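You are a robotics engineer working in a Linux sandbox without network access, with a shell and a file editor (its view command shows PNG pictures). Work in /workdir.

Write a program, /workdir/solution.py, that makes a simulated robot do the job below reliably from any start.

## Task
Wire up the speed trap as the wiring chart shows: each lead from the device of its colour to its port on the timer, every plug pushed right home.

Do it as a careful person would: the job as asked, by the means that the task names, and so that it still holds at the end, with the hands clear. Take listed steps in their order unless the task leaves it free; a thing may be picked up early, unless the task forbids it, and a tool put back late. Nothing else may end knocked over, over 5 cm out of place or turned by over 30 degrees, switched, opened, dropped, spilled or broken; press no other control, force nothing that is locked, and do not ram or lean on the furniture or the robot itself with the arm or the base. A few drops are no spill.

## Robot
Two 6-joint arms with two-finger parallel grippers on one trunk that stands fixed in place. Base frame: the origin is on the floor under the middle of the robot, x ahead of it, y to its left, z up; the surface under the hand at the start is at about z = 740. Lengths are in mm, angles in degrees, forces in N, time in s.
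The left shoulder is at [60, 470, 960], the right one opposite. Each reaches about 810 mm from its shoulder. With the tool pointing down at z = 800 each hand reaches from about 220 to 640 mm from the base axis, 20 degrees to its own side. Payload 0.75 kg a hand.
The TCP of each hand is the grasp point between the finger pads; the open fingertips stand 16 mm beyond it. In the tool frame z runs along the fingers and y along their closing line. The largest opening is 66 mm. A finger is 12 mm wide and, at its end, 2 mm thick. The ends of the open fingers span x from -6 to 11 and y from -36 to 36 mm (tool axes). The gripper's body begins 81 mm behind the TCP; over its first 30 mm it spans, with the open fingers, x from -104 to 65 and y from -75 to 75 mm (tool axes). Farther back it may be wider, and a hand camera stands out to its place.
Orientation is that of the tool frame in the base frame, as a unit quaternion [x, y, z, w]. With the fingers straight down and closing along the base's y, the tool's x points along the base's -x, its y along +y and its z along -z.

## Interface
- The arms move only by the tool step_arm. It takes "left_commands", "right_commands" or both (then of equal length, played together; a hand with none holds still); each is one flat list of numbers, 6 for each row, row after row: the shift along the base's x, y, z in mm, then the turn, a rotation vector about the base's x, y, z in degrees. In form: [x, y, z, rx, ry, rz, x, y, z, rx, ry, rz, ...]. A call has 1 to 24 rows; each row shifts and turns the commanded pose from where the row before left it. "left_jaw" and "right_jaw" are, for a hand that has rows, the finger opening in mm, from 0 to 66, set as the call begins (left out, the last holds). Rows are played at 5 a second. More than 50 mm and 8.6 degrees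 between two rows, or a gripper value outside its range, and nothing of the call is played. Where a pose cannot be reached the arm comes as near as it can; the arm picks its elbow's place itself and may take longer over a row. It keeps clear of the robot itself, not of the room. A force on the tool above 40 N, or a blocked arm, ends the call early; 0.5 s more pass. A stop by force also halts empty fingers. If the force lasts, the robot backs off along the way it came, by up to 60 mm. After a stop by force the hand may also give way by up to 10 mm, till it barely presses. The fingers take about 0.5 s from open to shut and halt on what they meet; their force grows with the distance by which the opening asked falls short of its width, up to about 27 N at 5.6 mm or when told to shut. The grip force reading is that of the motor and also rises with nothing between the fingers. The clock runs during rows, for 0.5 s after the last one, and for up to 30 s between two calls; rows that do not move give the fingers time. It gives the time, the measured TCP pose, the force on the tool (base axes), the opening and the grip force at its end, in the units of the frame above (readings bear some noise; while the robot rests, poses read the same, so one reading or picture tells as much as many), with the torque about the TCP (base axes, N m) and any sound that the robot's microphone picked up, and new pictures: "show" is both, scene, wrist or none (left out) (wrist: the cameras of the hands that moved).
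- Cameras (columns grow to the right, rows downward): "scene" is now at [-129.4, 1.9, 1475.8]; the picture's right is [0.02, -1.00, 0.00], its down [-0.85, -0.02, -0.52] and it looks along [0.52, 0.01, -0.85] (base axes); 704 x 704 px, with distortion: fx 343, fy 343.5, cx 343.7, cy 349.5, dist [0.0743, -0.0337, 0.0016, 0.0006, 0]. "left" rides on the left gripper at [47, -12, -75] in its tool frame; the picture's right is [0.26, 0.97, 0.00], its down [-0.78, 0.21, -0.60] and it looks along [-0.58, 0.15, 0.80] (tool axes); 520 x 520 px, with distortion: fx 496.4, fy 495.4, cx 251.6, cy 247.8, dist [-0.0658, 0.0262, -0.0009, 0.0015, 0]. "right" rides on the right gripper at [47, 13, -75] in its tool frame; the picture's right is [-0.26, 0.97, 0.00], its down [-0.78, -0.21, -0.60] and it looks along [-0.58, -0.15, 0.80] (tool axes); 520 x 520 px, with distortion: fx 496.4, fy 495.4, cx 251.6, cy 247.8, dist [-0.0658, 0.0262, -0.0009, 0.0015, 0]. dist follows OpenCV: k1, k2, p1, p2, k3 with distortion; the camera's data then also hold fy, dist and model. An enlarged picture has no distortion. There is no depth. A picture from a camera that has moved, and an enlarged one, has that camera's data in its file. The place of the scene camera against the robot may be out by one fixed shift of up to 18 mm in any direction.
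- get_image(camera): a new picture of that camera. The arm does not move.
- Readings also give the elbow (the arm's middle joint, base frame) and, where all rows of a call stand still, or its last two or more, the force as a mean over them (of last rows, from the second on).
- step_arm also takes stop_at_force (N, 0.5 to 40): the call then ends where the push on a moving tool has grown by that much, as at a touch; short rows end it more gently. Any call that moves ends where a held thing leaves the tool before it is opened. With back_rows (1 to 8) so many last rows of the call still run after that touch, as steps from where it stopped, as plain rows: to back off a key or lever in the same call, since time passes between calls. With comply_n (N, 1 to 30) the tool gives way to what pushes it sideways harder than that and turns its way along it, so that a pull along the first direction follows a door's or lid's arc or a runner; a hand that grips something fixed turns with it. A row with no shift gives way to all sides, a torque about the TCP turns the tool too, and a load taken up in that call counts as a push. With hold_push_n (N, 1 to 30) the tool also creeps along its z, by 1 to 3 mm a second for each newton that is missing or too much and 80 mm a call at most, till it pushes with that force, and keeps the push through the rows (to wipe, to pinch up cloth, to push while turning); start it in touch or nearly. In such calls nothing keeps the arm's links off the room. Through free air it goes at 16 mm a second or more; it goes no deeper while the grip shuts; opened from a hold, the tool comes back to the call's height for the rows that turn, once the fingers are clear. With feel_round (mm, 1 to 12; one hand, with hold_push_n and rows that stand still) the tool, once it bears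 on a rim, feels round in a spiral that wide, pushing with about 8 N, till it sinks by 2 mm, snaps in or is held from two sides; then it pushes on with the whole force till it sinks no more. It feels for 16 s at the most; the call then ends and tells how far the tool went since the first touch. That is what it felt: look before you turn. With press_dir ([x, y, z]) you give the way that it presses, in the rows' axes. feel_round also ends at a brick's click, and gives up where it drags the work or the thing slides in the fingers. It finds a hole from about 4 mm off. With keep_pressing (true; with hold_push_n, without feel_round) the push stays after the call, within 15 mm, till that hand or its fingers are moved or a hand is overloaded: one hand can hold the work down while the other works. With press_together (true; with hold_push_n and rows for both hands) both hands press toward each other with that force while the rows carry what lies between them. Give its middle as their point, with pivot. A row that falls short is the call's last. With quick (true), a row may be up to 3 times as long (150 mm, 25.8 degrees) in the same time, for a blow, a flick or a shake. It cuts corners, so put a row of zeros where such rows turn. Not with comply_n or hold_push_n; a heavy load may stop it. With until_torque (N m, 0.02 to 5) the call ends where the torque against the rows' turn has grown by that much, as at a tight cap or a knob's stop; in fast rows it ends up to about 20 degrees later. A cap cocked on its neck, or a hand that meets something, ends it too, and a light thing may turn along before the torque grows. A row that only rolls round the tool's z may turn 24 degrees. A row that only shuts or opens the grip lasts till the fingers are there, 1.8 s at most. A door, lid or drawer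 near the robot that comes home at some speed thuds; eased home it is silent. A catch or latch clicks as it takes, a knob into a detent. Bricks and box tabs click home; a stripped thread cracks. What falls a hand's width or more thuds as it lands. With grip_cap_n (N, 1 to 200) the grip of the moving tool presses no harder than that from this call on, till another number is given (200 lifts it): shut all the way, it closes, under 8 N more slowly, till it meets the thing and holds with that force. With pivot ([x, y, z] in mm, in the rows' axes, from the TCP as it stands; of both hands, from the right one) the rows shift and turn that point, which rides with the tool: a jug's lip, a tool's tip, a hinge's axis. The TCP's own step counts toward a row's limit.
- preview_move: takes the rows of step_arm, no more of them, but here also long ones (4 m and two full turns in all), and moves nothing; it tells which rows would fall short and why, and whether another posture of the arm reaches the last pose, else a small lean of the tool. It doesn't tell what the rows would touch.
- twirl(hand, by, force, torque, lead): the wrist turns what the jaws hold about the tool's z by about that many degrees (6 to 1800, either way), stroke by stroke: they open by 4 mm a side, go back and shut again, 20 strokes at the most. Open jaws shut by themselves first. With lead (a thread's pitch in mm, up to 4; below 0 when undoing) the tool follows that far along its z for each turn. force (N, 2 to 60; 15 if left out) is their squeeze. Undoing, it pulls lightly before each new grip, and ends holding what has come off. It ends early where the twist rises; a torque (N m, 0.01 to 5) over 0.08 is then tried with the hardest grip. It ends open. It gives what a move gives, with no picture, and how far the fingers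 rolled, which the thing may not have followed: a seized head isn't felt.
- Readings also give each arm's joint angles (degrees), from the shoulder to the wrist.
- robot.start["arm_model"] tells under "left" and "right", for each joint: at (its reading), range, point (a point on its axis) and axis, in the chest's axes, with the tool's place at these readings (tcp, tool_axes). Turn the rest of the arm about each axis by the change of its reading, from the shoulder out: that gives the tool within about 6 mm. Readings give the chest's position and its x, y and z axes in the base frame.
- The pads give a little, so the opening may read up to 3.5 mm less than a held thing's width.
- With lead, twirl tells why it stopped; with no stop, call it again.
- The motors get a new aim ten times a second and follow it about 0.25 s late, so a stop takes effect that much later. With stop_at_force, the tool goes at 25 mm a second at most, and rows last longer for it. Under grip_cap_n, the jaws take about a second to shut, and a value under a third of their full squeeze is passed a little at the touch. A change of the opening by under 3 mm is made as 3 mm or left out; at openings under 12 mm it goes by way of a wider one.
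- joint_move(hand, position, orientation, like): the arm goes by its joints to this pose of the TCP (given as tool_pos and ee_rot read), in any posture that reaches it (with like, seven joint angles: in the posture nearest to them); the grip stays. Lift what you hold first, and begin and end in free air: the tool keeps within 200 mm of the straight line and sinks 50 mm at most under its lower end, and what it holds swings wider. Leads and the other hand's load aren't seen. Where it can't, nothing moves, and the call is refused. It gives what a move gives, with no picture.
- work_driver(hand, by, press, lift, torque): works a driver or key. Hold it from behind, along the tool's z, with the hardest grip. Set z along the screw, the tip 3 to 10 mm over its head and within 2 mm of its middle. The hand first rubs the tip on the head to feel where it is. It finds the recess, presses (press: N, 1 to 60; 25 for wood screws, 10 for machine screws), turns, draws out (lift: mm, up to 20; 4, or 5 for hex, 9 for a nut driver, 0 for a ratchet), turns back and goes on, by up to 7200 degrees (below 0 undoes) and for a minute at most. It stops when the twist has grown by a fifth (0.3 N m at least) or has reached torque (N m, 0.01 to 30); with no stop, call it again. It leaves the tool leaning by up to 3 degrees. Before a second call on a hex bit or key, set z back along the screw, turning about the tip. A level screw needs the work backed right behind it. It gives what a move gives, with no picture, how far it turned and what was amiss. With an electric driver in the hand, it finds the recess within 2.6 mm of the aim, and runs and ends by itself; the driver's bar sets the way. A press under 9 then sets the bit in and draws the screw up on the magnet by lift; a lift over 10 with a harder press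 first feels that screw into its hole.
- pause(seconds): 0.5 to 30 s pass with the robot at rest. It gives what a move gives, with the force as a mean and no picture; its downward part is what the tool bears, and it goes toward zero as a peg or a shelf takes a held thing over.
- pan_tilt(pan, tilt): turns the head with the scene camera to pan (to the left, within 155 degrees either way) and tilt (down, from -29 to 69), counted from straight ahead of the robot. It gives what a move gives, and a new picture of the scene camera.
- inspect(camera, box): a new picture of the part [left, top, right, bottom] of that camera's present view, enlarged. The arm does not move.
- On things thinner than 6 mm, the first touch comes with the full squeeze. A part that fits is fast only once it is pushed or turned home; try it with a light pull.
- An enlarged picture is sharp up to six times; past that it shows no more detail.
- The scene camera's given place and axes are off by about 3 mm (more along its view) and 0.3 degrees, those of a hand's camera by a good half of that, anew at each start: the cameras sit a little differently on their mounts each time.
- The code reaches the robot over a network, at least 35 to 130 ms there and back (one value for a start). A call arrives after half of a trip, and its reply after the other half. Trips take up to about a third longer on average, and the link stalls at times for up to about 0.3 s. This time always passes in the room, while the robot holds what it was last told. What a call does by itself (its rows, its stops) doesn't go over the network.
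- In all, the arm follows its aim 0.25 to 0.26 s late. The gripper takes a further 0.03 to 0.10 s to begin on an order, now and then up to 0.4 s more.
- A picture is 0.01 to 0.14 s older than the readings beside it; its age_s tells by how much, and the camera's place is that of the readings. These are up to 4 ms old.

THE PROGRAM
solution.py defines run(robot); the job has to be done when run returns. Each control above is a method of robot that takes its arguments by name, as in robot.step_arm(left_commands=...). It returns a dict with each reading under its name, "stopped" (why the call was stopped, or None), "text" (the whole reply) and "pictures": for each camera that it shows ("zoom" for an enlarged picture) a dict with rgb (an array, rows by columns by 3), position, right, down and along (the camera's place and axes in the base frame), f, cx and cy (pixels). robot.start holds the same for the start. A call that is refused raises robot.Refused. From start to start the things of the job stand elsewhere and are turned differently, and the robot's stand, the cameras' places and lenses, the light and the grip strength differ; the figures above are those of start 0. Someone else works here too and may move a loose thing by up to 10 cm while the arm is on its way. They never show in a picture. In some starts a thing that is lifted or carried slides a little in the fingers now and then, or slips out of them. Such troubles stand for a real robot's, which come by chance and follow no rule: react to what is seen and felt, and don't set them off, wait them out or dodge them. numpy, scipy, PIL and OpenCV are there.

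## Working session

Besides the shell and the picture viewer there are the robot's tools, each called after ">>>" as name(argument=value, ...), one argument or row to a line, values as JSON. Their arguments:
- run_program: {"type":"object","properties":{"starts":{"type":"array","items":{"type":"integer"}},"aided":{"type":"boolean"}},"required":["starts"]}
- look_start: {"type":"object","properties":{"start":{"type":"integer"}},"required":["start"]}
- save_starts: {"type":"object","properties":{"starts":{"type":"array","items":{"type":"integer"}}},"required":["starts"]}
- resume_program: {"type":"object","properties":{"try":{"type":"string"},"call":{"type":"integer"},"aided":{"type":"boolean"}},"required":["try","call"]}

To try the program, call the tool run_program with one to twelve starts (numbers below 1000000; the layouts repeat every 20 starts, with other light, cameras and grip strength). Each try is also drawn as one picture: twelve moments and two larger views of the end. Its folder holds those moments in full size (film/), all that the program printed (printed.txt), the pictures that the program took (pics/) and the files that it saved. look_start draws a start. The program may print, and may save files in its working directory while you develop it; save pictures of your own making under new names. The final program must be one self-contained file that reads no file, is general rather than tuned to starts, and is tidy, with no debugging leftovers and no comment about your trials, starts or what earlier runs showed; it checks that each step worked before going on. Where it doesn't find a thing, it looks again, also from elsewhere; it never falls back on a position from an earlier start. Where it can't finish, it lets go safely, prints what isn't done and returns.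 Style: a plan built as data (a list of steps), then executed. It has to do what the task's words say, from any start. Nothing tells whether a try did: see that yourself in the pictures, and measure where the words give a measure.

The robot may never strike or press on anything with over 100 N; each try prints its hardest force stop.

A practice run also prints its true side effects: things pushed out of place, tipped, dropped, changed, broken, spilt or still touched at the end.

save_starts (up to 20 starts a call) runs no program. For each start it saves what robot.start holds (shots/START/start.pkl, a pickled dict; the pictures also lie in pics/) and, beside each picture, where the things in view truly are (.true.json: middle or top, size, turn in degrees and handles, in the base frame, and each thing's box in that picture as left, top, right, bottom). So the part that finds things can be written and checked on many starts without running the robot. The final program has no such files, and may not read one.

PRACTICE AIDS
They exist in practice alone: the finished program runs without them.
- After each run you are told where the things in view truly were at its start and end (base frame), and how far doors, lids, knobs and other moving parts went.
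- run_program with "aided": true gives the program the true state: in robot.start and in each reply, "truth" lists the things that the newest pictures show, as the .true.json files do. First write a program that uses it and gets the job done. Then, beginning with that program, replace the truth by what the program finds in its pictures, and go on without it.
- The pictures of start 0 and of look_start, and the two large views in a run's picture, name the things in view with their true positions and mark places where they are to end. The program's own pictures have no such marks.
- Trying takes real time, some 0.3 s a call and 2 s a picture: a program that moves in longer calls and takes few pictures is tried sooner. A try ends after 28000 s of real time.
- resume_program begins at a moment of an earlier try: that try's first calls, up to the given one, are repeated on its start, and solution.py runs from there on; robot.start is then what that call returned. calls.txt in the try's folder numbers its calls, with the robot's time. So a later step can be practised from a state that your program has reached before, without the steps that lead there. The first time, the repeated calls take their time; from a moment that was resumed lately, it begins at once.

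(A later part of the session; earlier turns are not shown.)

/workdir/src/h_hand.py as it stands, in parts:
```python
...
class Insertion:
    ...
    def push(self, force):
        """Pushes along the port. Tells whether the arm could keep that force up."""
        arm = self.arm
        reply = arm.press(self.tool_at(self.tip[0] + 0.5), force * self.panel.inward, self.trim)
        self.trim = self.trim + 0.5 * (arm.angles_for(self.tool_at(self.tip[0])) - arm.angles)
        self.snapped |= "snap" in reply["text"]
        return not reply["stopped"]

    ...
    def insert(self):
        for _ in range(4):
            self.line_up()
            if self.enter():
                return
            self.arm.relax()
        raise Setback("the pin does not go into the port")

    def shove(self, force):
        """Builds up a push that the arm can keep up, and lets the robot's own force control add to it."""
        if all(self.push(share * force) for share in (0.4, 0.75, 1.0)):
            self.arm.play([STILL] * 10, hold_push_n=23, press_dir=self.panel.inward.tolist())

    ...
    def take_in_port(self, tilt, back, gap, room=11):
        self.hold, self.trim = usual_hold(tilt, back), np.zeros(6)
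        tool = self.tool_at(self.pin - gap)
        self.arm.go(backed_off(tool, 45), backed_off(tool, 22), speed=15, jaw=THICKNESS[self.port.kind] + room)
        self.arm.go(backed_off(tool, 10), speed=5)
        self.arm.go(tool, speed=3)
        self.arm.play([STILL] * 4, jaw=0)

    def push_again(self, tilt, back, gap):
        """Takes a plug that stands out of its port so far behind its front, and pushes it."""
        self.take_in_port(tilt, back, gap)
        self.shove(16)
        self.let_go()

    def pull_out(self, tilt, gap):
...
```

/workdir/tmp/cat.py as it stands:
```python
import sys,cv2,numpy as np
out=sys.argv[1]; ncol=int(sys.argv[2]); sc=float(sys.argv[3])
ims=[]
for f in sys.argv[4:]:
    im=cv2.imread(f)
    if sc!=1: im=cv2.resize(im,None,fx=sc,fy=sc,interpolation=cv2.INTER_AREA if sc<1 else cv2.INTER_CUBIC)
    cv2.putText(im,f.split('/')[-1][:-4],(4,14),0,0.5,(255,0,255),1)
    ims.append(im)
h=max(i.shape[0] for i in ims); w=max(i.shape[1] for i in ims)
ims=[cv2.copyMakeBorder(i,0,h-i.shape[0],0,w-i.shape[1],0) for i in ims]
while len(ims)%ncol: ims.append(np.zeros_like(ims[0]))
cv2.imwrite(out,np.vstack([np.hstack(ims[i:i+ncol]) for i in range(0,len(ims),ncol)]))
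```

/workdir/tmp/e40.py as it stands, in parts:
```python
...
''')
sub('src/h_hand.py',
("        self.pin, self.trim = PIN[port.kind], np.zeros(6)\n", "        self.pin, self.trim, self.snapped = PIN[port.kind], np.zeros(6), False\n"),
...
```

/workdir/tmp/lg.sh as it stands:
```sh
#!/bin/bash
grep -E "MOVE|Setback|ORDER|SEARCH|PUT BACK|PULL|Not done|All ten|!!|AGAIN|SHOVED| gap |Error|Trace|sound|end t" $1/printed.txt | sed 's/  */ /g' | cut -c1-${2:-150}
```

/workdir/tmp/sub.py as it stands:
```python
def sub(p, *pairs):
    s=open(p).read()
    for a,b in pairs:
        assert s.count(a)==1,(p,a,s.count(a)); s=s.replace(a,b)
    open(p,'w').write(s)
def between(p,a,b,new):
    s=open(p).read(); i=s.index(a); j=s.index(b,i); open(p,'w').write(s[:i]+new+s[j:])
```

```bash
cd /workdir && cat dev/trace.py; for s in 2000 2021 2043 2064 2085 2106 2128 2149 2171 2195 2216; do echo "== $s: $(grep -c Setback runs/033_start$s/printed.txt) setbacks, $(grep -c 'MOVE ' runs/033_start$s/printed.txt) moves, $(grep -c 'PUSH AGAIN' runs/033_start$s/printed.txt) again, $(grep -c 'PULL OUT' runs/033_start$s/printed.txt) pull, $(grep -c 'heard pop' runs/033_start$s/printed.txt) pops, $(grep -c 'heard snap' runs/033_start$s/printed.txt) snaps, $(grep -c 'thud' runs/033_start$s/printed.txt) thuds, $(grep -c '!! ' runs/033_start$s/printed.txt) bangs, $(grep -c SHOVED runs/033_start$s/printed.txt) shoved"; done
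```

```text
# ======== development trace
import pickle, time as _time, functools
np.set_printoptions(precision=2, suppress=True, linewidth=220)
_N = [0]; _T = [0.0]; _LAST = {}
def _log(*a): print('%6.1f' % _T[0], *a)
def _save(tag, ims, ncol=2):
    _N[0] += 1
    ims = [np.clip(i, 0, 255).astype(np.uint8) for i in ims]
    h = max(i.shape[0] for i in ims); w = max(i.shape[1] for i in ims)
    ims = [cv2.copyMakeBorder(i, 0, h - i.shape[0], 0, w - i.shape[1], 0) for i in ims]
    cv2.imwrite(f'd{_N[0]:03d}_{tag}.jpg', np.hstack(ims)[..., ::-1]); return f'd{_N[0]:03d}'
def _overlay(v, pose, colour, covers=(), wall=None):
    im = np.clip(v.rgb, 0, 255).astype(np.uint8).copy()
    e = Edges(v, colour, pose, 1.0, covers, wall)
    for c in covers: cv2.polylines(im, [Hull(v, c).pixels.astype(np.int32)], True, (0, 255, 255), 1)
    for p in v.pixels(e.points): cv2.circle(im, tuple(np.rint(p * 16).astype(int)), 10, (255, 0, 255), -1, cv2.LINE_AA, 4)
    return im
def _mosaic(views, points):
    image = np.zeros(points.shape, np.float32); best = np.zeros(points.shape[:2])
    for view in views:
        pixels = view.pixels(points); inset = np.minimum(pixels, view.size - 1 - pixels).min(-1); b = inset > best
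        image[b] = sampled(view.rgb, pixels)[b]; best[b] = inset[b]
    return image
def _wrap(owner, name, after=None, before=None):
    old = getattr(owner, name) if not isinstance(owner, dict) else owner[name]
    def new(*a, **k):
        if before: before(*a, **k)
        try: r = old(*a, **k)
        except Setback as e:
            if after and name in ('measure',): after(None, *a, **k)
            raise
        if after: after(r, *a, **k)
        return r
    if isinstance(owner, dict): owner[name] = new
    else: setattr(owner, name, new)
_G = globals()
class _Late(BaseException): pass
def _take(r, self, reply):
    _T[0] = reply.get('t', _T[0])
    if _T[0] > 1750: raise _Late()
    if reply.get('stopped'): _log('  !! stopped', self.side, reply['stopped'][:110].replace('\n', ' '), self.force)
    if reply.get('heard'): _log('  heard', reply['heard'])
_wrap(Arm, 'take', _take)
def _fit(r, views, colour, guess, doubt, covers=(), wall=None): _LAST['fit'] = (r, views, covers, wall); _LAST['n'] = _LAST.get('n', 0) + 1
_wrap(_G, 'fit_plug', _fit); _wrap(_G, 'find_plug', _fit)
_wrap(_G, 'locate_port', lambda r, *a, **k: _LAST.setdefault('q', []).append(round(r[1], 2)))
_wrap(Calibration, 'learn', lambda r, self, view, *a: _log('  learn', r, self.mean[:9]))
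def _pre_measure(self, *a, **k): _LAST.update(n=0, q=[], plug=self.plug)
def _measure(r, self, *a, **k):
    plug, views, covers, wall = _LAST['fit']; n = _LAST['n']
    ims = [_overlay(v, plug.pose, plug.colour, covers, wall) for v in views]
    for im, v in zip(ims, views): cv2.circle(im, tuple(np.rint(v.pixels(self.port.frame.p)).astype(int)), 2, (0, 255, 0), -1)
    f = _save('m', ims)
    _log('  measure', f, 'n', n, 'q', _LAST['q'], 'sup', plug.support.ravel(), 'moved', _LAST['plug'].change_to(plug.pose), 'tip', self.port.frame.local(plug.pose.place([self.pin, 0, 0])), turn_of(plug.pose.R), 'anch', *self.anchors.values())
_wrap(Insertion, 'measure', _measure, _pre_measure)
_wrap(Insertion, 'approach', lambda r, self, *d: _log('  approach', d, self.tip, turn_of(self.plug.R), self.arm.force))
_wrap(Insertion, 'push', lambda r, self, f: _log('  push', f, self.tip, turn_of(self.plug.R), self.arm.force, self.arm.width))
_wrap(Insertion, 'push_again', None, lambda self, *a: _log('  PUSH AGAIN', a))
_wrap(Insertion, 'let_go', None, lambda self, *a: _log('  letgo', self.tip, self.arm.force, self.arm.width))
_wrap(Insertion, 'pull_out', lambda r, self, *a: _log('  pulled', self.tip, self.arm.force), lambda self, *a: _log('  PULL OUT', a))
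def _gap(r, self, *a):
    plug, views, covers, wall = _LAST['fit']
    _log('  gap', _save('gap', [_overlay(v, plug.pose, plug.colour, covers, wall) for v in views]), r if r is None else round(float(r), 1), self.port.name, plug.support)
_wrap(Insertion, 'look_closely', _gap)
_wrap(_G, 'plug_gap', lambda r, views, port, *a: _LAST.setdefault('gaps', {}).update({port.name.replace('timer ', 't'): '%s/%.2f' % (None if r is None else round(r, 1), _LAST['fit'][0].body_clearness)}))
_K = 1.3
def _px(job, points): return np.rint((np.array([40, job.table.corner[1] + 20]) - job.panel.frame.local(points)[..., :2])[..., ::-1] * _K).astype(np.int32)
def _picture(job):
    t = job.table; pn = job.panel
    pts = grid(pn.frame.place([40, t.corner[1] + 20, 6]), -pn.left / _K, -pn.inward / _K, int(_K * (t.points.shape[1] - 30)), 440)
    im = _mosaic(t.views, pts).clip(0, 255).astype(np.uint8).copy()
    for p in job.loose.values(): _mark(job, im, p.pose, (255, 0, 255))
    return im
def _mark(job, im, pose, c, w=1):
    a, b = _px(job, pose.place([[8, 0, 0], [-28, 0, 0]])).tolist(); cv2.line(im, a, b, c, w); cv2.circle(im, a, 2, (0, 0, 0), -1)
def _show(job, text):
    if _LAST.get('file'):
        cv2.putText(_LAST['im'], text, (5, 430 - 18 * _LAST['lines']), 0, 0.6, (0, 0, 0), 2); _LAST['lines'] += 1
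        cv2.imwrite(_LAST['file'], _LAST['im'][..., ::-1])
def _survey(r, self):
    if _LAST['was']: return
    im = _picture(self); f = _save('survey', [im]); _LAST.update(im=im, file=f + '_survey.jpg', lines=0)
    _log('SURVEY', f, 'home', sum(map(self.is_home, self.panel.ports.values())), ' '.join(f'{k}:{v}' for k, v in _LAST['gaps'].items()), '|', ' '.join('%s%.2f' % (p.colour[0], p.clearness) for p in self.loose.values()))
    if 'panel' not in _LAST: _LAST['panel'] = 1; pickle.dump([(p.name, p.colour, p.frame.p, p.frame.R, p.label) for p in self.panel.ports.values()], open('panel.pkl', 'wb'))
_wrap(Job, 'survey', _survey, lambda self: _LAST.update(gaps={}, was=self.surveyed))
_wrap(Forecast, 'order', lambda r, self: r and _log('ORDER', [p.name for p in r], self.stacked))
def _where(job, pose): return '(%.0f %.0f %.0f)' % (*job.panel.frame.local(pose.p)[:2], heading(pose.R[:, 0]))
_wrap(Job, 'plug_in', None, lambda self, port, *a: _LAST.update(what='plug %s %s' % (port.colour, port.name)))
def _relay(self, port, spot=None):
    cords = Forecast(self.panel, self.table, self.loose).before(port, self.order)[0]
    _LAST.update(what='%s %s %s' % ('unhook' if spot else 'shift' if cords else 'relay', port.colour, port.name))
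    if spot: _spot(spot, self, port, None, None, None)
    if 'im' in _LAST:
        for c in cords: cv2.polylines(_LAST['im'], [_px(self, c)], False, (0, 160, 160), 1)
_wrap(Job, 'relay', None, _relay)
def _prepick(self, plug, stance, grip):
    _LAST['target'] = plug
    _log('MOVE', _LAST['what'], stance.arm.side, 'tilt', stance.tilt, 'roll', stance.roll, _where(self, plug.pose), 'grip %.0f/%.0f' % (-grip.place.p[0], heading(grip.place.R[:, 0])), grip.gaps, 'cost %.1f' % grip.cost, 'burden %.1f' % burden(self.table, plug, self.obstacles(plug)), _LAST.pop('spot', ''))
    if 'im' in _LAST: cv2.circle(_LAST['im'], _px(self, (plug.pose @ grip.place).p).tolist(), 14, (0, 0, 0), 1); _show(self, _LAST['what'])
_wrap(Job, 'pick', lambda r, self, plug, stance, grip: _log('  width', stance.arm.width), _prepick)
def _again(r, self, table, plug):
    t = _LAST['map']; _log('  hover', _save('hover', [_overlay(t.views[0], r, plug.colour, t.covers)]), 'moved', plug.pose.change_to(r)[[0, 1, 5]])
_wrap(Job, 'find_again', _again)
_wrap(Job, 'close_map', lambda r, *a: _LAST.update(map=r))
_wrap(Job, 'search', None, lambda self, c: _log('SEARCH', c.name))
_wrap(Job, 'put_back', None, lambda self, *a: _log('PUT BACK'))
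_wrap(Job, 'withdraw', None, lambda self: _log('WITHDRAW'))
def _go(r, self, *poses, **k):
    if k.get('stop_at_force'): _log('  down', poses[-1].change_to(self.pose), self.force)
_wrap(Arm, 'go', _go)
def _spot(r, self, port, plug, arm, hold, dragged=False):
    _LAST['spot'] = ('drag ' if dragged else 'to ') + _where(self, r)
    if 'im' in _LAST: _mark(self, _LAST['im'], r, (0, 0, 0), 3)
_wrap(Job, 'free_spot', _spot)
_wrap(Insertion, 'shove', lambda r, self, f: _log('  SHOVED', self.tip, self.arm.force, self.arm.width))
_red = reduce
def reduce(*a):
    _log('  !! RESYNC'); return _red(*a)
def _play(r, self, rows, jaw=None, **k):
    if 'hold_push_n' in k: _log('  text', [l for l in r['text'].split('\n') if not l.startswith(('left_', 'right_', 'chest', 'head'))])
    if abs(self.lead[0] - self.strain) > 2: _log('  !! LEAD', self.side, self.lead[0], self.strain)
_wrap(Arm, 'play', _play)
_run = run
def run(robot):
    try: _run(robot)
    except _Late: print('LATE')
    finally: print(' ' * 3000 + 'end t=%.0f' % _T[0])
== 2000: 0 setbacks, 15 moves, 0 again, 0 pull, 0 pops, 10 snaps, 0 thuds, 1 bangs, 0 shoved
== 2021: 4 setbacks, 22 moves, 1 again, 1 pull, 2 pops, 12 snaps, 0 thuds, 3 bangs, 1 shoved
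== 2043: 0 setbacks, 14 moves, 0 again, 0 pull, 0 pops, 10 snaps, 0 thuds, 0 bangs, 0 shoved
== 2064: 0 setbacks, 13 moves, 0 again, 0 pull, 0 pops, 10 snaps, 0 thuds, 2 bangs, 1 shoved
== 2085: 0 setbacks, 14 moves, 0 again, 0 pull, 0 pops, 10 snaps, 0 thuds, 1 bangs, 0 shoved
== 2106: 0 setbacks, 13 moves, 0 again, 0 pull, 0 pops, 10 snaps, 0 thuds, 1 bangs, 0 shoved
== 2128: 0 setbacks, 16 moves, 0 again, 0 pull, 0 pops, 10 snaps, 0 thuds, 2 bangs, 0 shoved
== 2149: 0 setbacks, 14 moves, 0 again, 0 pull, 0 pops, 10 snaps, 0 thuds, 1 bangs, 0 shoved
== 2171: 0 setbacks, 13 moves, 0 again, 0 pull, 0 pops, 10 snaps, 0 thuds, 1 bangs, 0 shoved
== 2195: 0 setbacks, 15 moves, 1 again, 0 pull, 0 pops, 10 snaps, 0 thuds, 4 bangs, 2 shoved
== 2216: 0 setbacks, 13 moves, 0 again, 0 pull, 0 pops, 10 snaps, 0 thuds, 1 bangs, 0 shoved
```

```bash
cd /workdir && for s in 2000 2021 2064 2085 2106 2128 2149 2171 2195 2216; do echo "== $s"; grep -B1 -A1 '!! ' runs/033_start$s/printed.txt | sed 's/  */ /g' | cut -c1-170; done
```

```text
== 2000
 616.7 push 17 [ 9.78 -0.07 0.65] [-0.4 -0.89 0.3 ] [-14.8 2.9 -1.4] 16.8
 618.5 !! stopped right stopped in row 6 (right hand): the arm was blocked; the commanded pose is now the measured one [1.5 3.4 2.7]
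 618.5 push 19 [ 9.72 -0.09 0.45] [-0.61 -0.52 -0.47] [1.5 3.4 2.7] 16.8
== 2021
 734.1 width 10.7
 740.6 !! LEAD left 1.9802004088994138 4.219037365994764
 740.6 down [21.27 9.21 -0.34 0.11 -0.81 1.67] [ 3.7 11.7 7.4]
 743.3 !! LEAD left -2.1370507183094603 -0.02408019569109554
 747.1 SURVEY d046 home 5 tDC IN:-0.5/0.78 POWER:-0.3/0.80 START:-0.4/0.49 tOUT:None/0.04 DISPLAY:1.3/0.52 tFINISH:-0.4/0.78 FINISH:0.5/0.48 | g0.71 y0.76 y0.70
--
1016.0 push 6.4 [21.21 12.26 1.72] [ 0.67 -0.75 0.52] [-16.7 10.1 5.3] 0.0
1018.1 !! stopped left stopped in row 8 (left hand): the force on the tool passed its limit at 40 N (the readings are from after the [ 3.1 -3.5 -0.5]
1018.1 push 12.0 [20.65 10.41 -0.14] [1.7 0.07 0.13] [ 3.1 -3.5 -0.5] 0.0
== 2064
 93.0 push 17 [9.76 0.45 1.85] [-19.68 -0.04 0.16] [-26.4 11.8 1.7] 10.8
 94.3 !! stopped left stopped in row 5 (left hand): the arm was blocked; the commanded pose is now the measured one [ 1.2 -0.7 0.9]
 94.3 push 19 [12.27 0.38 0.91] [-19.75 -0.4 -0.09] [ 1.2 -0.7 0.9] 10.8
--
 105.6 letgo [22.77 -0.18 -1.04] [-31. 18.8 -0.8] 10.8
 109.8 !! stopped left stopped in row 2 (left hand): the force on the tool passed its limit at 40 N (the readings are from after the [ 6.7 -8.7 3. ]
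 117.7 SURVEY d007 home 1 FINISH:0.4/0.54 | w0.84 w0.80 g0.72 g0.75 y0.76 y0.79 b0.69 b0.66 r0.73
== 2085
 784.3 push 17 [ 9.17 -0.32 0.04] [-0.29 -0.79 0.46] [-17.5 -2.3 -3.3] 16.8
 786.2 !! stopped right stopped in row 6 (right hand): the arm was blocked; the commanded pose is now the measured one [-1.6 -3.2 0.7]
 786.2 push 19 [9.2 0.03 0.12] [-0.56 -0.54 0.23] [-1.6 -3.2 0.7] 16.8
== 2106
 723.0 push 17 [ 9.58 -0.42 -0.25] [-0.35 -0.85 0.54] [-15.8 1.6 -4.3] 16.8
 724.7 !! stopped right stopped in row 6 (right hand): the arm was blocked; the commanded pose is now the measured one [1.5 2.1 1.7]
 724.7 push 19 [ 9.69 -0.3 0.05] [-0.38 -0.47 0.13] [1.5 2.1 1.7] 16.8
== 2128
 234.6 push 17 [12.83 -0.8 1.64] [-9.53 -0.61 -0.76] [-18.3 3.4 -2.9] 10.8
 236.3 !! stopped left stopped in row 6 (left hand): the arm was blocked; the commanded pose is now the measured one [-4.2 5.3 0.7]
 236.3 heard snap
--
 849.1 push 17 [ 9.32 -1.86 -0.25] [-0.52 -0.7 0.42] [-15.8 0.2 -4.4] 16.9
 851.2 !! stopped right stopped in row 6 (right hand): the arm was blocked; the commanded pose is now the measured one [1. 1.9 2.5]
 851.2 push 19 [ 9.57 -0.12 0.26] [-1. -0.19 -0.54] [1. 1.9 2.5] 16.9
== 2149
 100.1 push 17 [15.11 0.69 0.27] [-19.63 -0.27 -0.3 ] [-25.2 10.8 1.9] 10.5
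 101.5 !! stopped left stopped in row 4 (left hand): the arm was blocked; the commanded pose is now the measured one [ 1.6 -3.8 3.9]
 101.5 push 19 [15.08 -0.56 0.15] [-19.81 -0.01 -0.14] [ 1.6 -3.8 3.9] 10.5
== 2171
 575.3 letgo [14.65 -1.15 1.02] [-26.2 6.4 -1.5] 10.4
 576.1 !! stopped left stopped in row 1 (left hand): the arm was blocked; the commanded pose is now the measured one [-5.1 5.7 2.1]
 587.1 SURVEY d038 home 8 tDC IN:-0.5/0.89 POWER:-0.6/0.86 tSTART:-0.5/0.80 START:-0.3/0.54 tRESET:-0.3/0.74 RESET:-0.3/0.52 tFINISH:-0.4/0.78 FINISH:-0.4/0.52 | b0.68 b0
== 2195
 616.6 measure d039 n 1 q [] sup [0.61 0.54 0. 0.7 0.78 0.55] moved [-4.97 -0.1 0.35 -0.01 3.52 0.57] tip [ 9.15 -1.82 1.38] [0.01 2.65 0.14] anch [0.08 0.41 0.24] [0.38 
 618.5 !! stopped left stopped in row 6 (left hand): the arm was blocked; the commanded pose is now the measured one [-2.5 3.5 1.7]
 618.5 push 24 [11.85 -0.38 1.99] [ 0.17 -0.81 -0.58] [-2.5 3.5 1.7] 10.7
--
 738.0 letgo [10.02 -0.58 0.06] [-28. -5.9 0.1] 17.0
 746.1 !! LEAD left -2.300046234310021 0.11655395113153633
 748.5 SURVEY d047 home 9 tDC IN:-0.6/0.84 POWER:0.0/0.83 tSTART:-0.3/0.83 START:-0.3/0.55 tRESET:-0.3/0.76 RESET:-0.3/0.56 DISPLAY:-0.5/0.57 tFINISH:-0.4/0.82 FINISH:-0.
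--
 930.5 letgo [10.45 -1.11 -0.04] [-26.4 -8.2 -0.8] 17.0
 931.2 !! stopped right stopped in row 1 (right hand): the arm was blocked; the commanded pose is now the measured one [0.3 3. 5.5]
 937.6 !! LEAD left -2.05045389325936 0.00015455416694672483
 940.9 SURVEY d057 home 10 tDC IN:-0.6/0.84 POWER:-0.4/0.83 tSTART:-0.4/0.83 START:-0.3/0.55 tRESET:-0.3/0.77 RESET:-0.3/0.56 tOUT:0.1/0.61 DISPLAY:-0.4/0.58 tFINISH:0.1/
== 2216
 802.3 push 17 [9.08 0.16 1.27] [-0.31 -0.62 0.86] [-13.5 0.8 -4.3] 17.0
 804.2 !! stopped right stopped in row 6 (right hand): the arm was blocked; the commanded pose is now the measured one [-1.4 -3.7 1.2]
 804.2 push 19 [ 9.52 -0.2 0.96] [-0.45 -0.51 0.39] [-1.4 -3.7 1.2] 17.0
```

```bash
cd /workdir && ls runs/033_start2021 | head -100 | tr '\n' ' '; grep -n "1012\.\|1016\.\|1018\.\|100[5-9]\." runs/033_start2021/calls.txt | cut -c1-260
```

```text
calls.txt d001_survey.jpg d002_hover.jpg d003_survey.jpg d004_hover.jpg d005_m.jpg d006_m.jpg d007_survey.jpg d008_hover.jpg d009_m.jpg d010_m.jpg d011_survey.jpg d012_hover.jpg d013_m.jpg d014_m.jpg d015_survey.jpg d016_hover.jpg d017_m.jpg d018_m.jpg d019_survey.jpg d020_hover.jpg d021_survey.jpg d022_hover.jpg d023_survey.jpg d024_hover.jpg d025_m.jpg d026_m.jpg d027_survey.jpg d028_hover.jpg d029_survey.jpg d030_hover.jpg d031_m.jpg d032_m.jpg d033_survey.jpg d034_hover.jpg d035_survey.jpg d036_hover.jpg d037_survey.jpg d038_hover.jpg d039_m.jpg d040_m.jpg d041_m.jpg d042_m.jpg d043_m.jpg d044_survey.jpg d045_hover.jpg d046_survey.jpg d047_hover.jpg d048_survey.jpg d049_hover.jpg d050_survey.jpg d051_hover.jpg d052_m.jpg d053_m.jpg d054_survey.jpg d055_hover.jpg d056_m.jpg d057_m.jpg d058_survey.jpg d059_hover.jpg d060_m.jpg d061_m.jpg d062_survey.jpg d063_gap.jpg d064_gap.jpg d065_survey.jpg d066_survey.jpg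 d067_survey.jpg d068_survey.jpg d069_survey.jpg d070_gap.jpg d071_survey.jpg d072_hover.jpg d073_m.jpg d074_m.jpg d075_survey.jpg d076_hover.jpg d077_survey.jpg d078_hover.jpg d079_m.jpg d080_m.jpg d081_survey.jpg film film.png panel.pkl pics printed.txt solution.py 612:612 1005.2 s step_arm
613:613 1005.4 s get_image
614:614 1006.0 s inspect
615:615 1007.8 s step_arm
616:616 1009.2 s step_arm
618:618 1012.6 s step_arm
619:619 1016.0 s step_arm
620:620 1018.1 s step_arm
```

```bash
cd /workdir && R=runs/033_start2021; python3 tmp/cat.py tmp/v1.png 2 0.8 $R/d044_survey.jpg $R/d046_survey.jpg $R/d062_survey.jpg $R/d065_survey.jpg $R/d063_gap.jpg $R/d064_gap.jpg; sed -n 345,400p $R/printed.txt | sed 's/  */ /g' | grep -E "MOVE|SURVEY|Setback|heard|All" | cut -c1-220
```

```text
1078.0 SURVEY d071 home 8 tDC IN:-0.5/0.79 POWER:-0.3/0.81 tSTART:-0.1/0.79 START:-0.2/0.50 tRESET:-0.7/0.78 RESET:-0.3/0.51 tFINISH:-0.4/0.76 FINISH:-0.2/0.49 | b0.70 b0.76
1078.0 MOVE plug blue DISPLAY right tilt 18 roll 0 (-94 -262 -36) grip 18/-0 (6.5, 6.5) cost 0.0 burden 1.9 to (-88 -249 -0)
1122.5 heard snap
1136.4 SURVEY d075 home 9 tDC IN:-0.5/0.78 POWER:-0.3/0.81 tSTART:0.4/0.81 START:-0.1/0.50 tRESET:-0.7/0.77 RESET:-0.3/0.51 DISPLAY:-0.5/0.55 tFINISH:-0.4/0.77 FINISH:-0.2/0.49 | b0.74
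1136.4 MOVE relay blue timer OUT left tilt 18 roll 0.0 (-13 -54 -27) grip 34/-0 (6.5, 6.5) cost 6.0 burden 0.0 drag (-46 -51 -45)
1162.3 SURVEY d077 home 9 tDC IN:-0.5/0.79 POWER:-0.3/0.82 tSTART:-0.1/0.82 START:-0.2/0.50 tRESET:-0.7/0.77 RESET:-0.3/0.51 DISPLAY:-0.5/0.55 tFINISH:-0.4/0.79 FINISH:-0.2/0.49 | b0.76
1162.3 MOVE plug blue timer OUT left tilt 25 roll 0 (-34 -60 -35) grip 18/-0 (6.5, 6.5) cost 1.5 burden 3.7 
1209.6 heard snap
1223.6 SURVEY d081 home 10 tDC IN:-0.5/0.78 POWER:-0.3/0.81 tSTART:-0.2/0.81 START:-0.2/0.50 tRESET:-0.6/0.77 RESET:-0.3/0.50 tOUT:-0.5/0.65 DISPLAY:-0.4/0.55 tFINISH:-0.4/0.77 FINISH:-0.2/0.49 | 
All ten plugs are home.
```

View /workdir/tmp/v1.png

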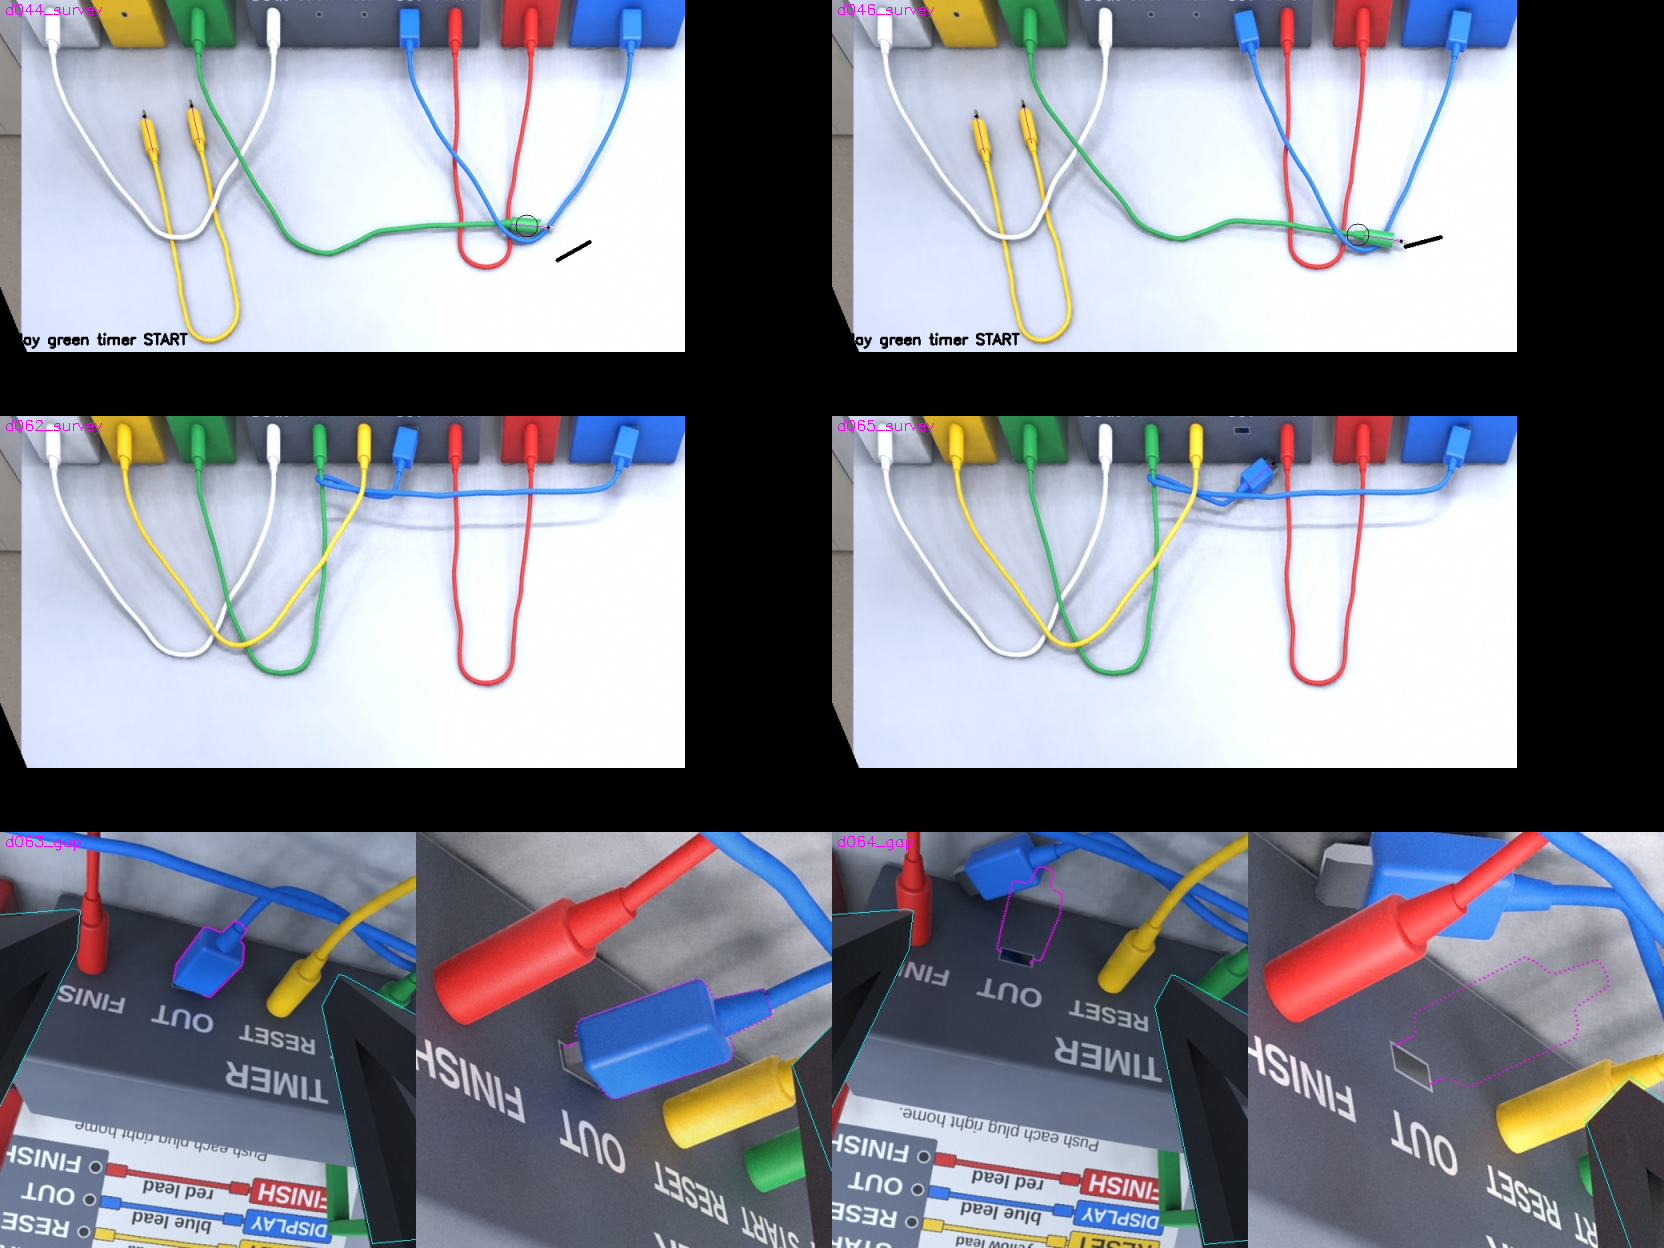

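```bash
cd /workdir && cat > tmp/p34.py <<'EOF'
import sys; sys.path.insert(0, 'tmp')
from sub import sub
sub('src/h_hand.py',
('''        """Builds up a push that the arm can keep up, and lets the robot's own force control add to it."""
        if all(self.push(share * force) for share in (0.4, 0.75, 1.0)):
''', '''        """Builds up a push that the arm can keep up. If the plug does not snap in, the robot's own force
        control adds to it."""
        self.snapped = False
        if all(self.push(share * force) for share in (0.4, 0.75, 1.0)) and not self.snapped:
'''),
('''        self.take_in_port(tilt, back, gap)
        self.shove(16)
''', '''        self.take_in_port(tilt, back, gap)
        if self.arm.holds:
            self.shove(16)
'''))
EOF
python3 tmp/p34.py && cat src/b_view.py src/c_panel.py src/d_locate.py
```

```text
# ---------------------------------------------------------------- pictures

class View:
    """A picture with its lens and the pose of its camera."""

    def __init__(self, picture):
        self.rgb = picture["rgb"].astype(np.float32)
        axes = np.array([picture["right"], picture["down"], picture["along"]], float).T
        self.pose = Pose(np.array(picture["position"], float), squared_up(axes))
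        self.focal = np.array([picture["f"], picture.get("fy", picture["f"])], float)
        self.centre = np.array([picture["cx"], picture["cy"]], float)
        self.dist = np.array(picture.get("dist", np.zeros(5)), float)
        self.size = np.array(self.rgb.shape[1::-1])

    def pixels(self, points, pose=None):
        local = (pose or self.pose).local(points)
        depth = np.maximum(local[..., 2], 1.0)
        x, y = np.clip(local[..., 0] / depth, -1.5, 1.5), np.clip(local[..., 1] / depth, -1.5, 1.5)
        k1, k2, p1, p2, k3 = self.dist
        r2 = x * x + y * y
        gain = 1 + r2 * (k1 + r2 * (k2 + r2 * k3))
        bent = np.stack([x * gain + 2 * p1 * x * y + p2 * (r2 + 2 * x * x),
                         y * gain + 2 * p2 * x * y + p1 * (r2 + 2 * y * y)], -1)
        return bent * self.focal + self.centre

    def rays(self, pixels):
        lens = np.array([[self.focal[0], 0, self.centre[0]], [0, self.focal[1], self.centre[1]], [0, 0, 1]])
        flat = cv2.undistortPoints(np.asarray(pixels, float).reshape(-1, 1, 2), lens, self.dist).reshape(-1, 2)
        return (np.c_[flat, np.ones(len(flat))] @ self.pose.R.T).reshape(np.shape(pixels)[:-1] + (3,))

    def at_height(self, pixels, z):
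        rays = self.rays(pixels)
        return self.pose.p + rays * ((z - self.pose.p[2]) / rays[..., 2:])

    def shows(self, pixels, margin=2):
        return np.all((pixels >= margin) & (pixels <= self.size - 1 - margin), axis=-1)

    def pixels_per_mm(self, point):
        return self.focal[0] / max(self.pose.local(point)[2], 1.0)

    def colours(self, points):
        """The colours seen at a grid of points, and where the grid lies in the picture."""
        pixels = self.pixels(points)
        return sampled(self.rgb, pixels), self.shows(pixels)


def most_central(views, point):
    return min(views, key=lambda view: np.abs(view.pixels(point) / view.size - 0.5).max())


def sampled(image, pixels):
    pixels = pixels.astype(np.float32)
    return cv2.remap(image, pixels[..., 0], pixels[..., 1], cv2.INTER_LINEAR, borderMode=cv2.BORDER_REPLICATE)


def blurred(image, sigma):
    return cv2.GaussianBlur(image, (0, 0), sigma)


def grid(origin, across, down, width, height):
    return origin + np.arange(width)[None, :, None] * across + np.arange(height)[:, None, None] * down


def colour_mask(rgb, colour):
    hue, saturation, value = cv2.split(cv2.cvtColor(np.asarray(rgb, np.float32) / 255, cv2.COLOR_RGB2HSV))
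    if colour == "white":
        return (saturation < 0.33) & (value > 0.38)
    least = 0.52 if colour == "blue" else 0.38
    return (np.abs(wrapped(hue - HUES[colour])) < 26) & (saturation > least) & (value > 0.12)


def peak(score):
    """The place (column, row) of the highest score, to a fraction of a pixel, and that score."""
    row, column = np.unravel_index(np.argmax(score), score.shape)
    padded = np.pad(score, 1, mode="reflect")[row:row + 3, column:column + 3]

    def fraction(a, b, c):
        return 0.5 * (c - a) / max(2 * b - a - c, 1e-9)

    return np.array([column + fraction(*padded[1]), row + fraction(*padded[:, 1])]), float(score[row, column])


def peaks(score, least, spacing):
    """The local tops as (score, column, row), the highest first."""
    labels, count = ndimage.label((score == ndimage.maximum_filter(score, spacing)) & (score > least))
    tops = ndimage.maximum_position(score, labels, np.arange(1, count + 1))
    return sorted(((float(score[row, column]), column, row) for row, column in tops), reverse=True)


# ---------------------------------------------------------------- the ports

def hole_distance(kind, u, v):
    """How far points lie outside the rim of a port's hole."""
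    half_width, half_height = HOLE[kind]
    if kind == "flat":
        return np.maximum(np.abs(u) - half_width, np.abs(v) - half_height)
    return np.hypot(u, v) - half_width


def port_scores(image, kind, scale, quiet):
    """How well each place of a flattened picture shows a dark hole of this kind in a plain face."""
    grey = np.log(blurred(image.mean(-1), 0.22 * scale) + 20)
    down, across = np.gradient(grey * scale)
    strength = np.hypot(across, down) + 0.12
    reach = math.ceil((HOLE[kind][0] + 5) * scale)
    v, u = np.mgrid[-reach:reach + 1, -reach:reach + 1] / scale
    outside = hole_distance(kind, u, v)
    outward_v, outward_u = np.gradient(outside * scale)
    rim = np.exp(-0.5 * (outside / 0.2) ** 2)
    plain = ((outside > 1.8) & (outside < 4.5)) | (outside < -1.1)
    score = cv2.filter2D(across / strength, -1, rim * outward_u / rim.sum())
    score += cv2.filter2D(down / strength, -1, rim * outward_v / rim.sum())
    return score - quiet * cv2.filter2D(1 - 0.12 / strength, -1, plain / plain.sum())


def face_patch(view, frame, half_width, half_height, scale):
    """The part of the devices' front plane round the frame's origin, flattened."""
    nu, nv = round(half_width * scale), round(half_height * scale)
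    across, down = -frame.R[:, 1] / scale, -frame.R[:, 2] / scale
    points = grid(frame.p - nu * across - nv * down, across, down, 2 * nu + 1, 2 * nv + 1)
    return (*view.colours(points), points)


def locate_port(view, frame, kind, reach, quiet=0.4):
    """Where the view shows a port within reach of the frame's origin, and how well."""
    scale, rim = 8, HOLE[kind][0] + 5
    image, shown, points = face_patch(view, frame, reach + rim, reach + rim, scale)
    cut = round(rim * scale)
    inner = slice(cut, -cut)
    score = np.where(shown, port_scores(image, kind, scale, quiet), -1)[inner, inner]
    (column, row), quality = peak(score)
    return points[cut, cut] - (column * frame.R[:, 1] + row * frame.R[:, 2]) / scale, quality


@dataclass(eq=False)
class Port:
    name: str
    colour: str
    frame: Pose
    label: np.ndarray = field(default=None, repr=False)

    @property
    def kind(self):
        return KIND[self.colour]


LABEL_RISE, LABEL_HALF, LABEL_SCALE = 21.0, (18.0, 10.0), 3


class Panel:
    """The fronts of the devices. Its x runs into the ports, its y to the left along the row."""

    def __init__(self, ports):
        self.ports = {port.name: port for port in ports}
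        middle = self.ports[CHART[len(CHART) // 2][2]].frame
        self.frame = middle.shifted(-PORT_HEIGHT * UP)
        self.table = self.frame.p[2]
        self.inward, self.left = middle.R[:, 0], middle.R[:, 1]
        self.yaw = heading(self.inward)
        self.span = [f(self.across(port.frame) for port in ports) for f in (min, max)]

    def across(self, pose):
        return self.frame.local(pose.p)[1]

    def ends(self, colour):
        """The two ports of a lead, the left one first."""
        return sorted((port for port in self.ports.values() if port.colour == colour), key=lambda port: -self.across(port.frame))

    def partner(self, port):
        return next(other for other in self.ends(port.colour) if other is not port)


def rough_row(view):
    """The two ends of the row of devices, from the coloured boxes in a wide picture."""
    points = grid(np.array([760.0, 700.0, TABLE_Z + 50]), np.array([0, -2.0, 0]), np.array([-2.0, 0, 0]), 700, 230)
    image, shown = view.colours(points)
    boxes = []
    for colour in ("yellow", "blue"):
        mask = (colour_mask(image, colour) & shown).astype(np.uint8)
        for operation, size in ((cv2.MORPH_CLOSE, 7), (cv2.MORPH_OPEN, 15), (cv2.MORPH_CLOSE, 31)):
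            mask = cv2.morphologyEx(mask, operation, np.ones((size, size)))
        labels, count = ndimage.label(mask)
        if count == 0:
            raise Setback(f"the {colour} device is not in sight")
        spots = points[labels == 1 + np.argmax(np.bincount(labels.ravel())[1:])]
        boxes.append([np.percentile(spots[:, 0], 5) + 25, spots[:, 1].mean(), TABLE_Z + PORT_HEIGHT])
    left, right = sorted(np.array(boxes), key=lambda point: -point[1])
    along = unit(left - right)
    return left + 110 * along, right - 70 * along


def port_candidates(view, frame):
    """Dark holes on the plane through the frame: (quality, kind, pixel, colour round it)."""
    scale = 4
    image, shown, points = face_patch(view, frame, 200, 70, scale)
    shown = ndimage.binary_erosion(shown, iterations=5 * scale)
    scores = np.array([port_scores(image, kind, scale, 1.0) for kind in HOLE])
    found = []
    for quality, column, row in peaks(np.where(shown, scores.max(0), 0), 0.15, 12 * scale)[:12]:
        kind = list(HOLE)[np.argmax(scores[:, row, column])]
        spot, _ = locate_port(view, Pose(points[row, column], frame.R), kind, 1.0)
        below, _, _ = face_patch(view, Pose(spot - 9 * UP, frame.R), 8, 3, 1)
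        found.append((quality, kind, view.pixels(spot), np.median(below, axis=(0, 1))))
    return found


def face_colour(rgb):
    return next((colour for colour in HUES if colour_mask([[rgb]], colour).all()), "plain")


def find_panel(views, left, right):
    """The ten ports from enlarged pictures of the row between two rough ends."""
    axes = turn([0, 0, heading(left - right) - 90])
    height = TABLE_Z + PORT_HEIGHT
    found = []
    for view in views:
        middle = view.at_height(view.size / 2, height)
        origin = right + axes[:, 1] * ((middle - right) @ axes[:, 1])
        for quality, kind, pixel, rgb in port_candidates(view, Pose(origin, axes)):
            found.append(dict(quality=quality, kind=kind, spot=view.at_height(pixel, height), rgb=rgb,
                              face=face_colour(rgb)))
    holes = []
    for hole in sorted(found, key=lambda hole: -hole["quality"]):
        if all(np.linalg.norm(hole["spot"] - other["spot"]) > 8 for other in holes):
            holes.append(hole)

    def in_line(a, b):
        normal = np.cross(unit(a["spot"] - b["spot"]), UP)
        return [hole for hole in holes if abs((hole["spot"] - a["spot"]) @ normal) < 2]

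    lines = [in_line(a, b) for i, a in enumerate(holes) for b in holes[:i]]
    row = max(lines, key=lambda line: sum(hole["quality"] for hole in line), default=[])
    row.sort(key=lambda hole: -hole["spot"] @ axes[:, 1])
    plain = [hole for hole in row if hole["face"] == "plain"]
    timer = None
    for first in range(len(plain) - len(CHART) + 1):
        run = plain[first:first + len(CHART)]
        gaps = np.linalg.norm(np.diff([hole["spot"] for hole in run], axis=0), axis=1)
        if [hole["kind"] for hole in run] == [kind for *_, kind in CHART] and np.all(np.abs(gaps - TIMER_PITCH) < 3):
            timer = run
    if timer is None:
        raise Setback("the timer's ports are not in sight")

    chosen = []
    for (colour, device, timer_port, kind), hole in zip(CHART, timer):
        own = [other for other in row if other["kind"] == kind and not any(other is taken for taken in timer)
               and other["face"] == (colour if colour in HUES else "plain")]
        if not own:
            raise Setback(f"the port of {device} is not in sight")
        chosen += [(timer_port, colour, hole), (device, colour, max(own, key=lambda other: other["quality"]))]

    eye = views[0].pose.p
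    gain = TIMER_PITCH * (len(timer) - 1) / np.linalg.norm(timer[0]["spot"] - timer[-1]["spot"])
    spots = eye + gain * (np.array([hole["spot"] for *_, hole in chosen]) - eye)
    middle = spots.mean(0)
    along = np.linalg.svd(spots - middle)[2][0]
    along *= np.sign(along @ axes[:, 1])
    axes = turn([0, 0, heading(along) - 90])
    ports = []
    for (name, colour, _), spot in zip(chosen, spots):
        frame = Pose(middle + along * ((spot - middle) @ along), axes)
        points = face_patch(views[0], frame.shifted(LABEL_RISE * UP), *LABEL_HALF, LABEL_SCALE)[2]
        ports.append(Port(name, colour, frame, most_central(views, frame.p).colours(points)[0].mean(-1)))
    return Panel(ports)


# ---------------------------------------------------------------- where a hand camera truly is

def fine_detail(grey, scale):
    grey = blurred(grey, 0.3 * scale)
    return grey - blurred(grey, 3.0 * scale)


def locate_label(view, port, reach):
    """Where the view shows the lettering above a port, and how well it matches."""
    scale = LABEL_SCALE
    frame = port.frame.shifted(LABEL_RISE * UP)
    image, shown, points = face_patch(view, frame, LABEL_HALF[0] + reach, LABEL_HALF[1] + reach, scale)
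    pattern = fine_detail(port.label, scale)
    score = cv2.matchTemplate(fine_detail(image.mean(-1), scale), pattern, cv2.TM_CCOEFF_NORMED)
    dv, du = pattern.shape[0] // 2, pattern.shape[1] // 2
    whole = ndimage.minimum_filter(shown, pattern.shape)[dv:-dv, du:-du]
    (column, row), quality = peak(np.where(whole, score, -1))
    return points[dv, du] - (column * frame.R[:, 1] + row * frame.R[:, 2]) / scale, quality


@dataclass
class Sighting:
    """A known point of the devices, the pixel at which a view shows it, and that pixel's error."""
    point: np.ndarray
    pixel: np.ndarray
    spread: float


def landmarks(view, panel, covariance):
    """Labels and ports, each looked for as far round its place as the camera's pose is in doubt."""
    sightings = []
    for port in panel.ports.values():
        sight = port.frame.p - view.pose.p
        facing, scale = unit(sight) @ panel.inward, view.pixels_per_mm(port.frame.p)
        if facing < 0.17 or view.pose.local(port.frame.p)[2] < 40:
            continue
        sway = np.cross(unit(sight), np.r_[np.eye(3), np.radians(np.cross(np.eye(3), sight))])
        reach = min(2.0 + 2.5 * math.sqrt(np.trace(sway.T @ covariance @ sway)) / facing, 48.0)
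        if not view.shows(view.pixels(port.frame.p), -(reach + 20) * scale):
            continue
        spread = 0.25 + 0.12 * scale
        spot, quality = locate_label(view, port, reach)
        if quality > 0.62:
            sightings.append(Sighting(port.frame.p + LABEL_RISE * UP, view.pixels(spot), spread))
        if reach < 10:
            spot, quality = locate_port(view, port.frame, port.kind, reach)
            if quality > 0.3:
                sightings.append(Sighting(port.frame.p, view.pixels(spot), spread))
    return sightings


def fit_camera(view, sightings, guess, covariance):
    """The change of the guessed pose that explains the sightings, its covariance, and how many it explains."""
    root = np.linalg.cholesky(covariance)

    def misses(x, group):
        camera = guess.nudged(root @ x)
        return np.ravel([(view.pixels(s.point, camera) - s.pixel) / s.spread for s in group])

    def solve(group):
        return least_squares(lambda x: np.r_[misses(x, group), x], np.zeros(6), method="lm")

    group = list(sightings)
    while True:
        result = solve(group)
        if not group or np.abs(result.fun).max() < 3.5:
            return root @ result.x, root @ np.linalg.solve(result.jac.T @ result.jac, root.T), len(group)
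        group = min((group[:i] + group[i + 1:] for i in range(len(group))), key=lambda rest: solve(rest).cost)


def locate_camera(view, panel, covariance):
    """Moves the view to where the devices show its camera to be. Returns as fit_camera does.
    Labels do not match from a pose that is far out, so other likely poses are tried as well."""
    guess, found = view.pose, []
    draws = 1.5 * np.random.default_rng(0).multivariate_normal(np.zeros(6), covariance, 40)
    for change in [np.zeros(6), *draws]:
        view.pose, known = guess.nudged(change), covariance
        for _ in range(4):
            change, known, count = fit_camera(view, landmarks(view, panel, known), guess, covariance)
            view.pose = guess.nudged(change)
            if count == 0:
                break
        found.append((change, known, count))
        if count >= 4 or np.trace(covariance[3:, 3:]) < 2:
            break
    change, known, count = max(found, key=lambda fit: fit[2])
    view.pose = guess.nudged(change)
    return change, known, count
```

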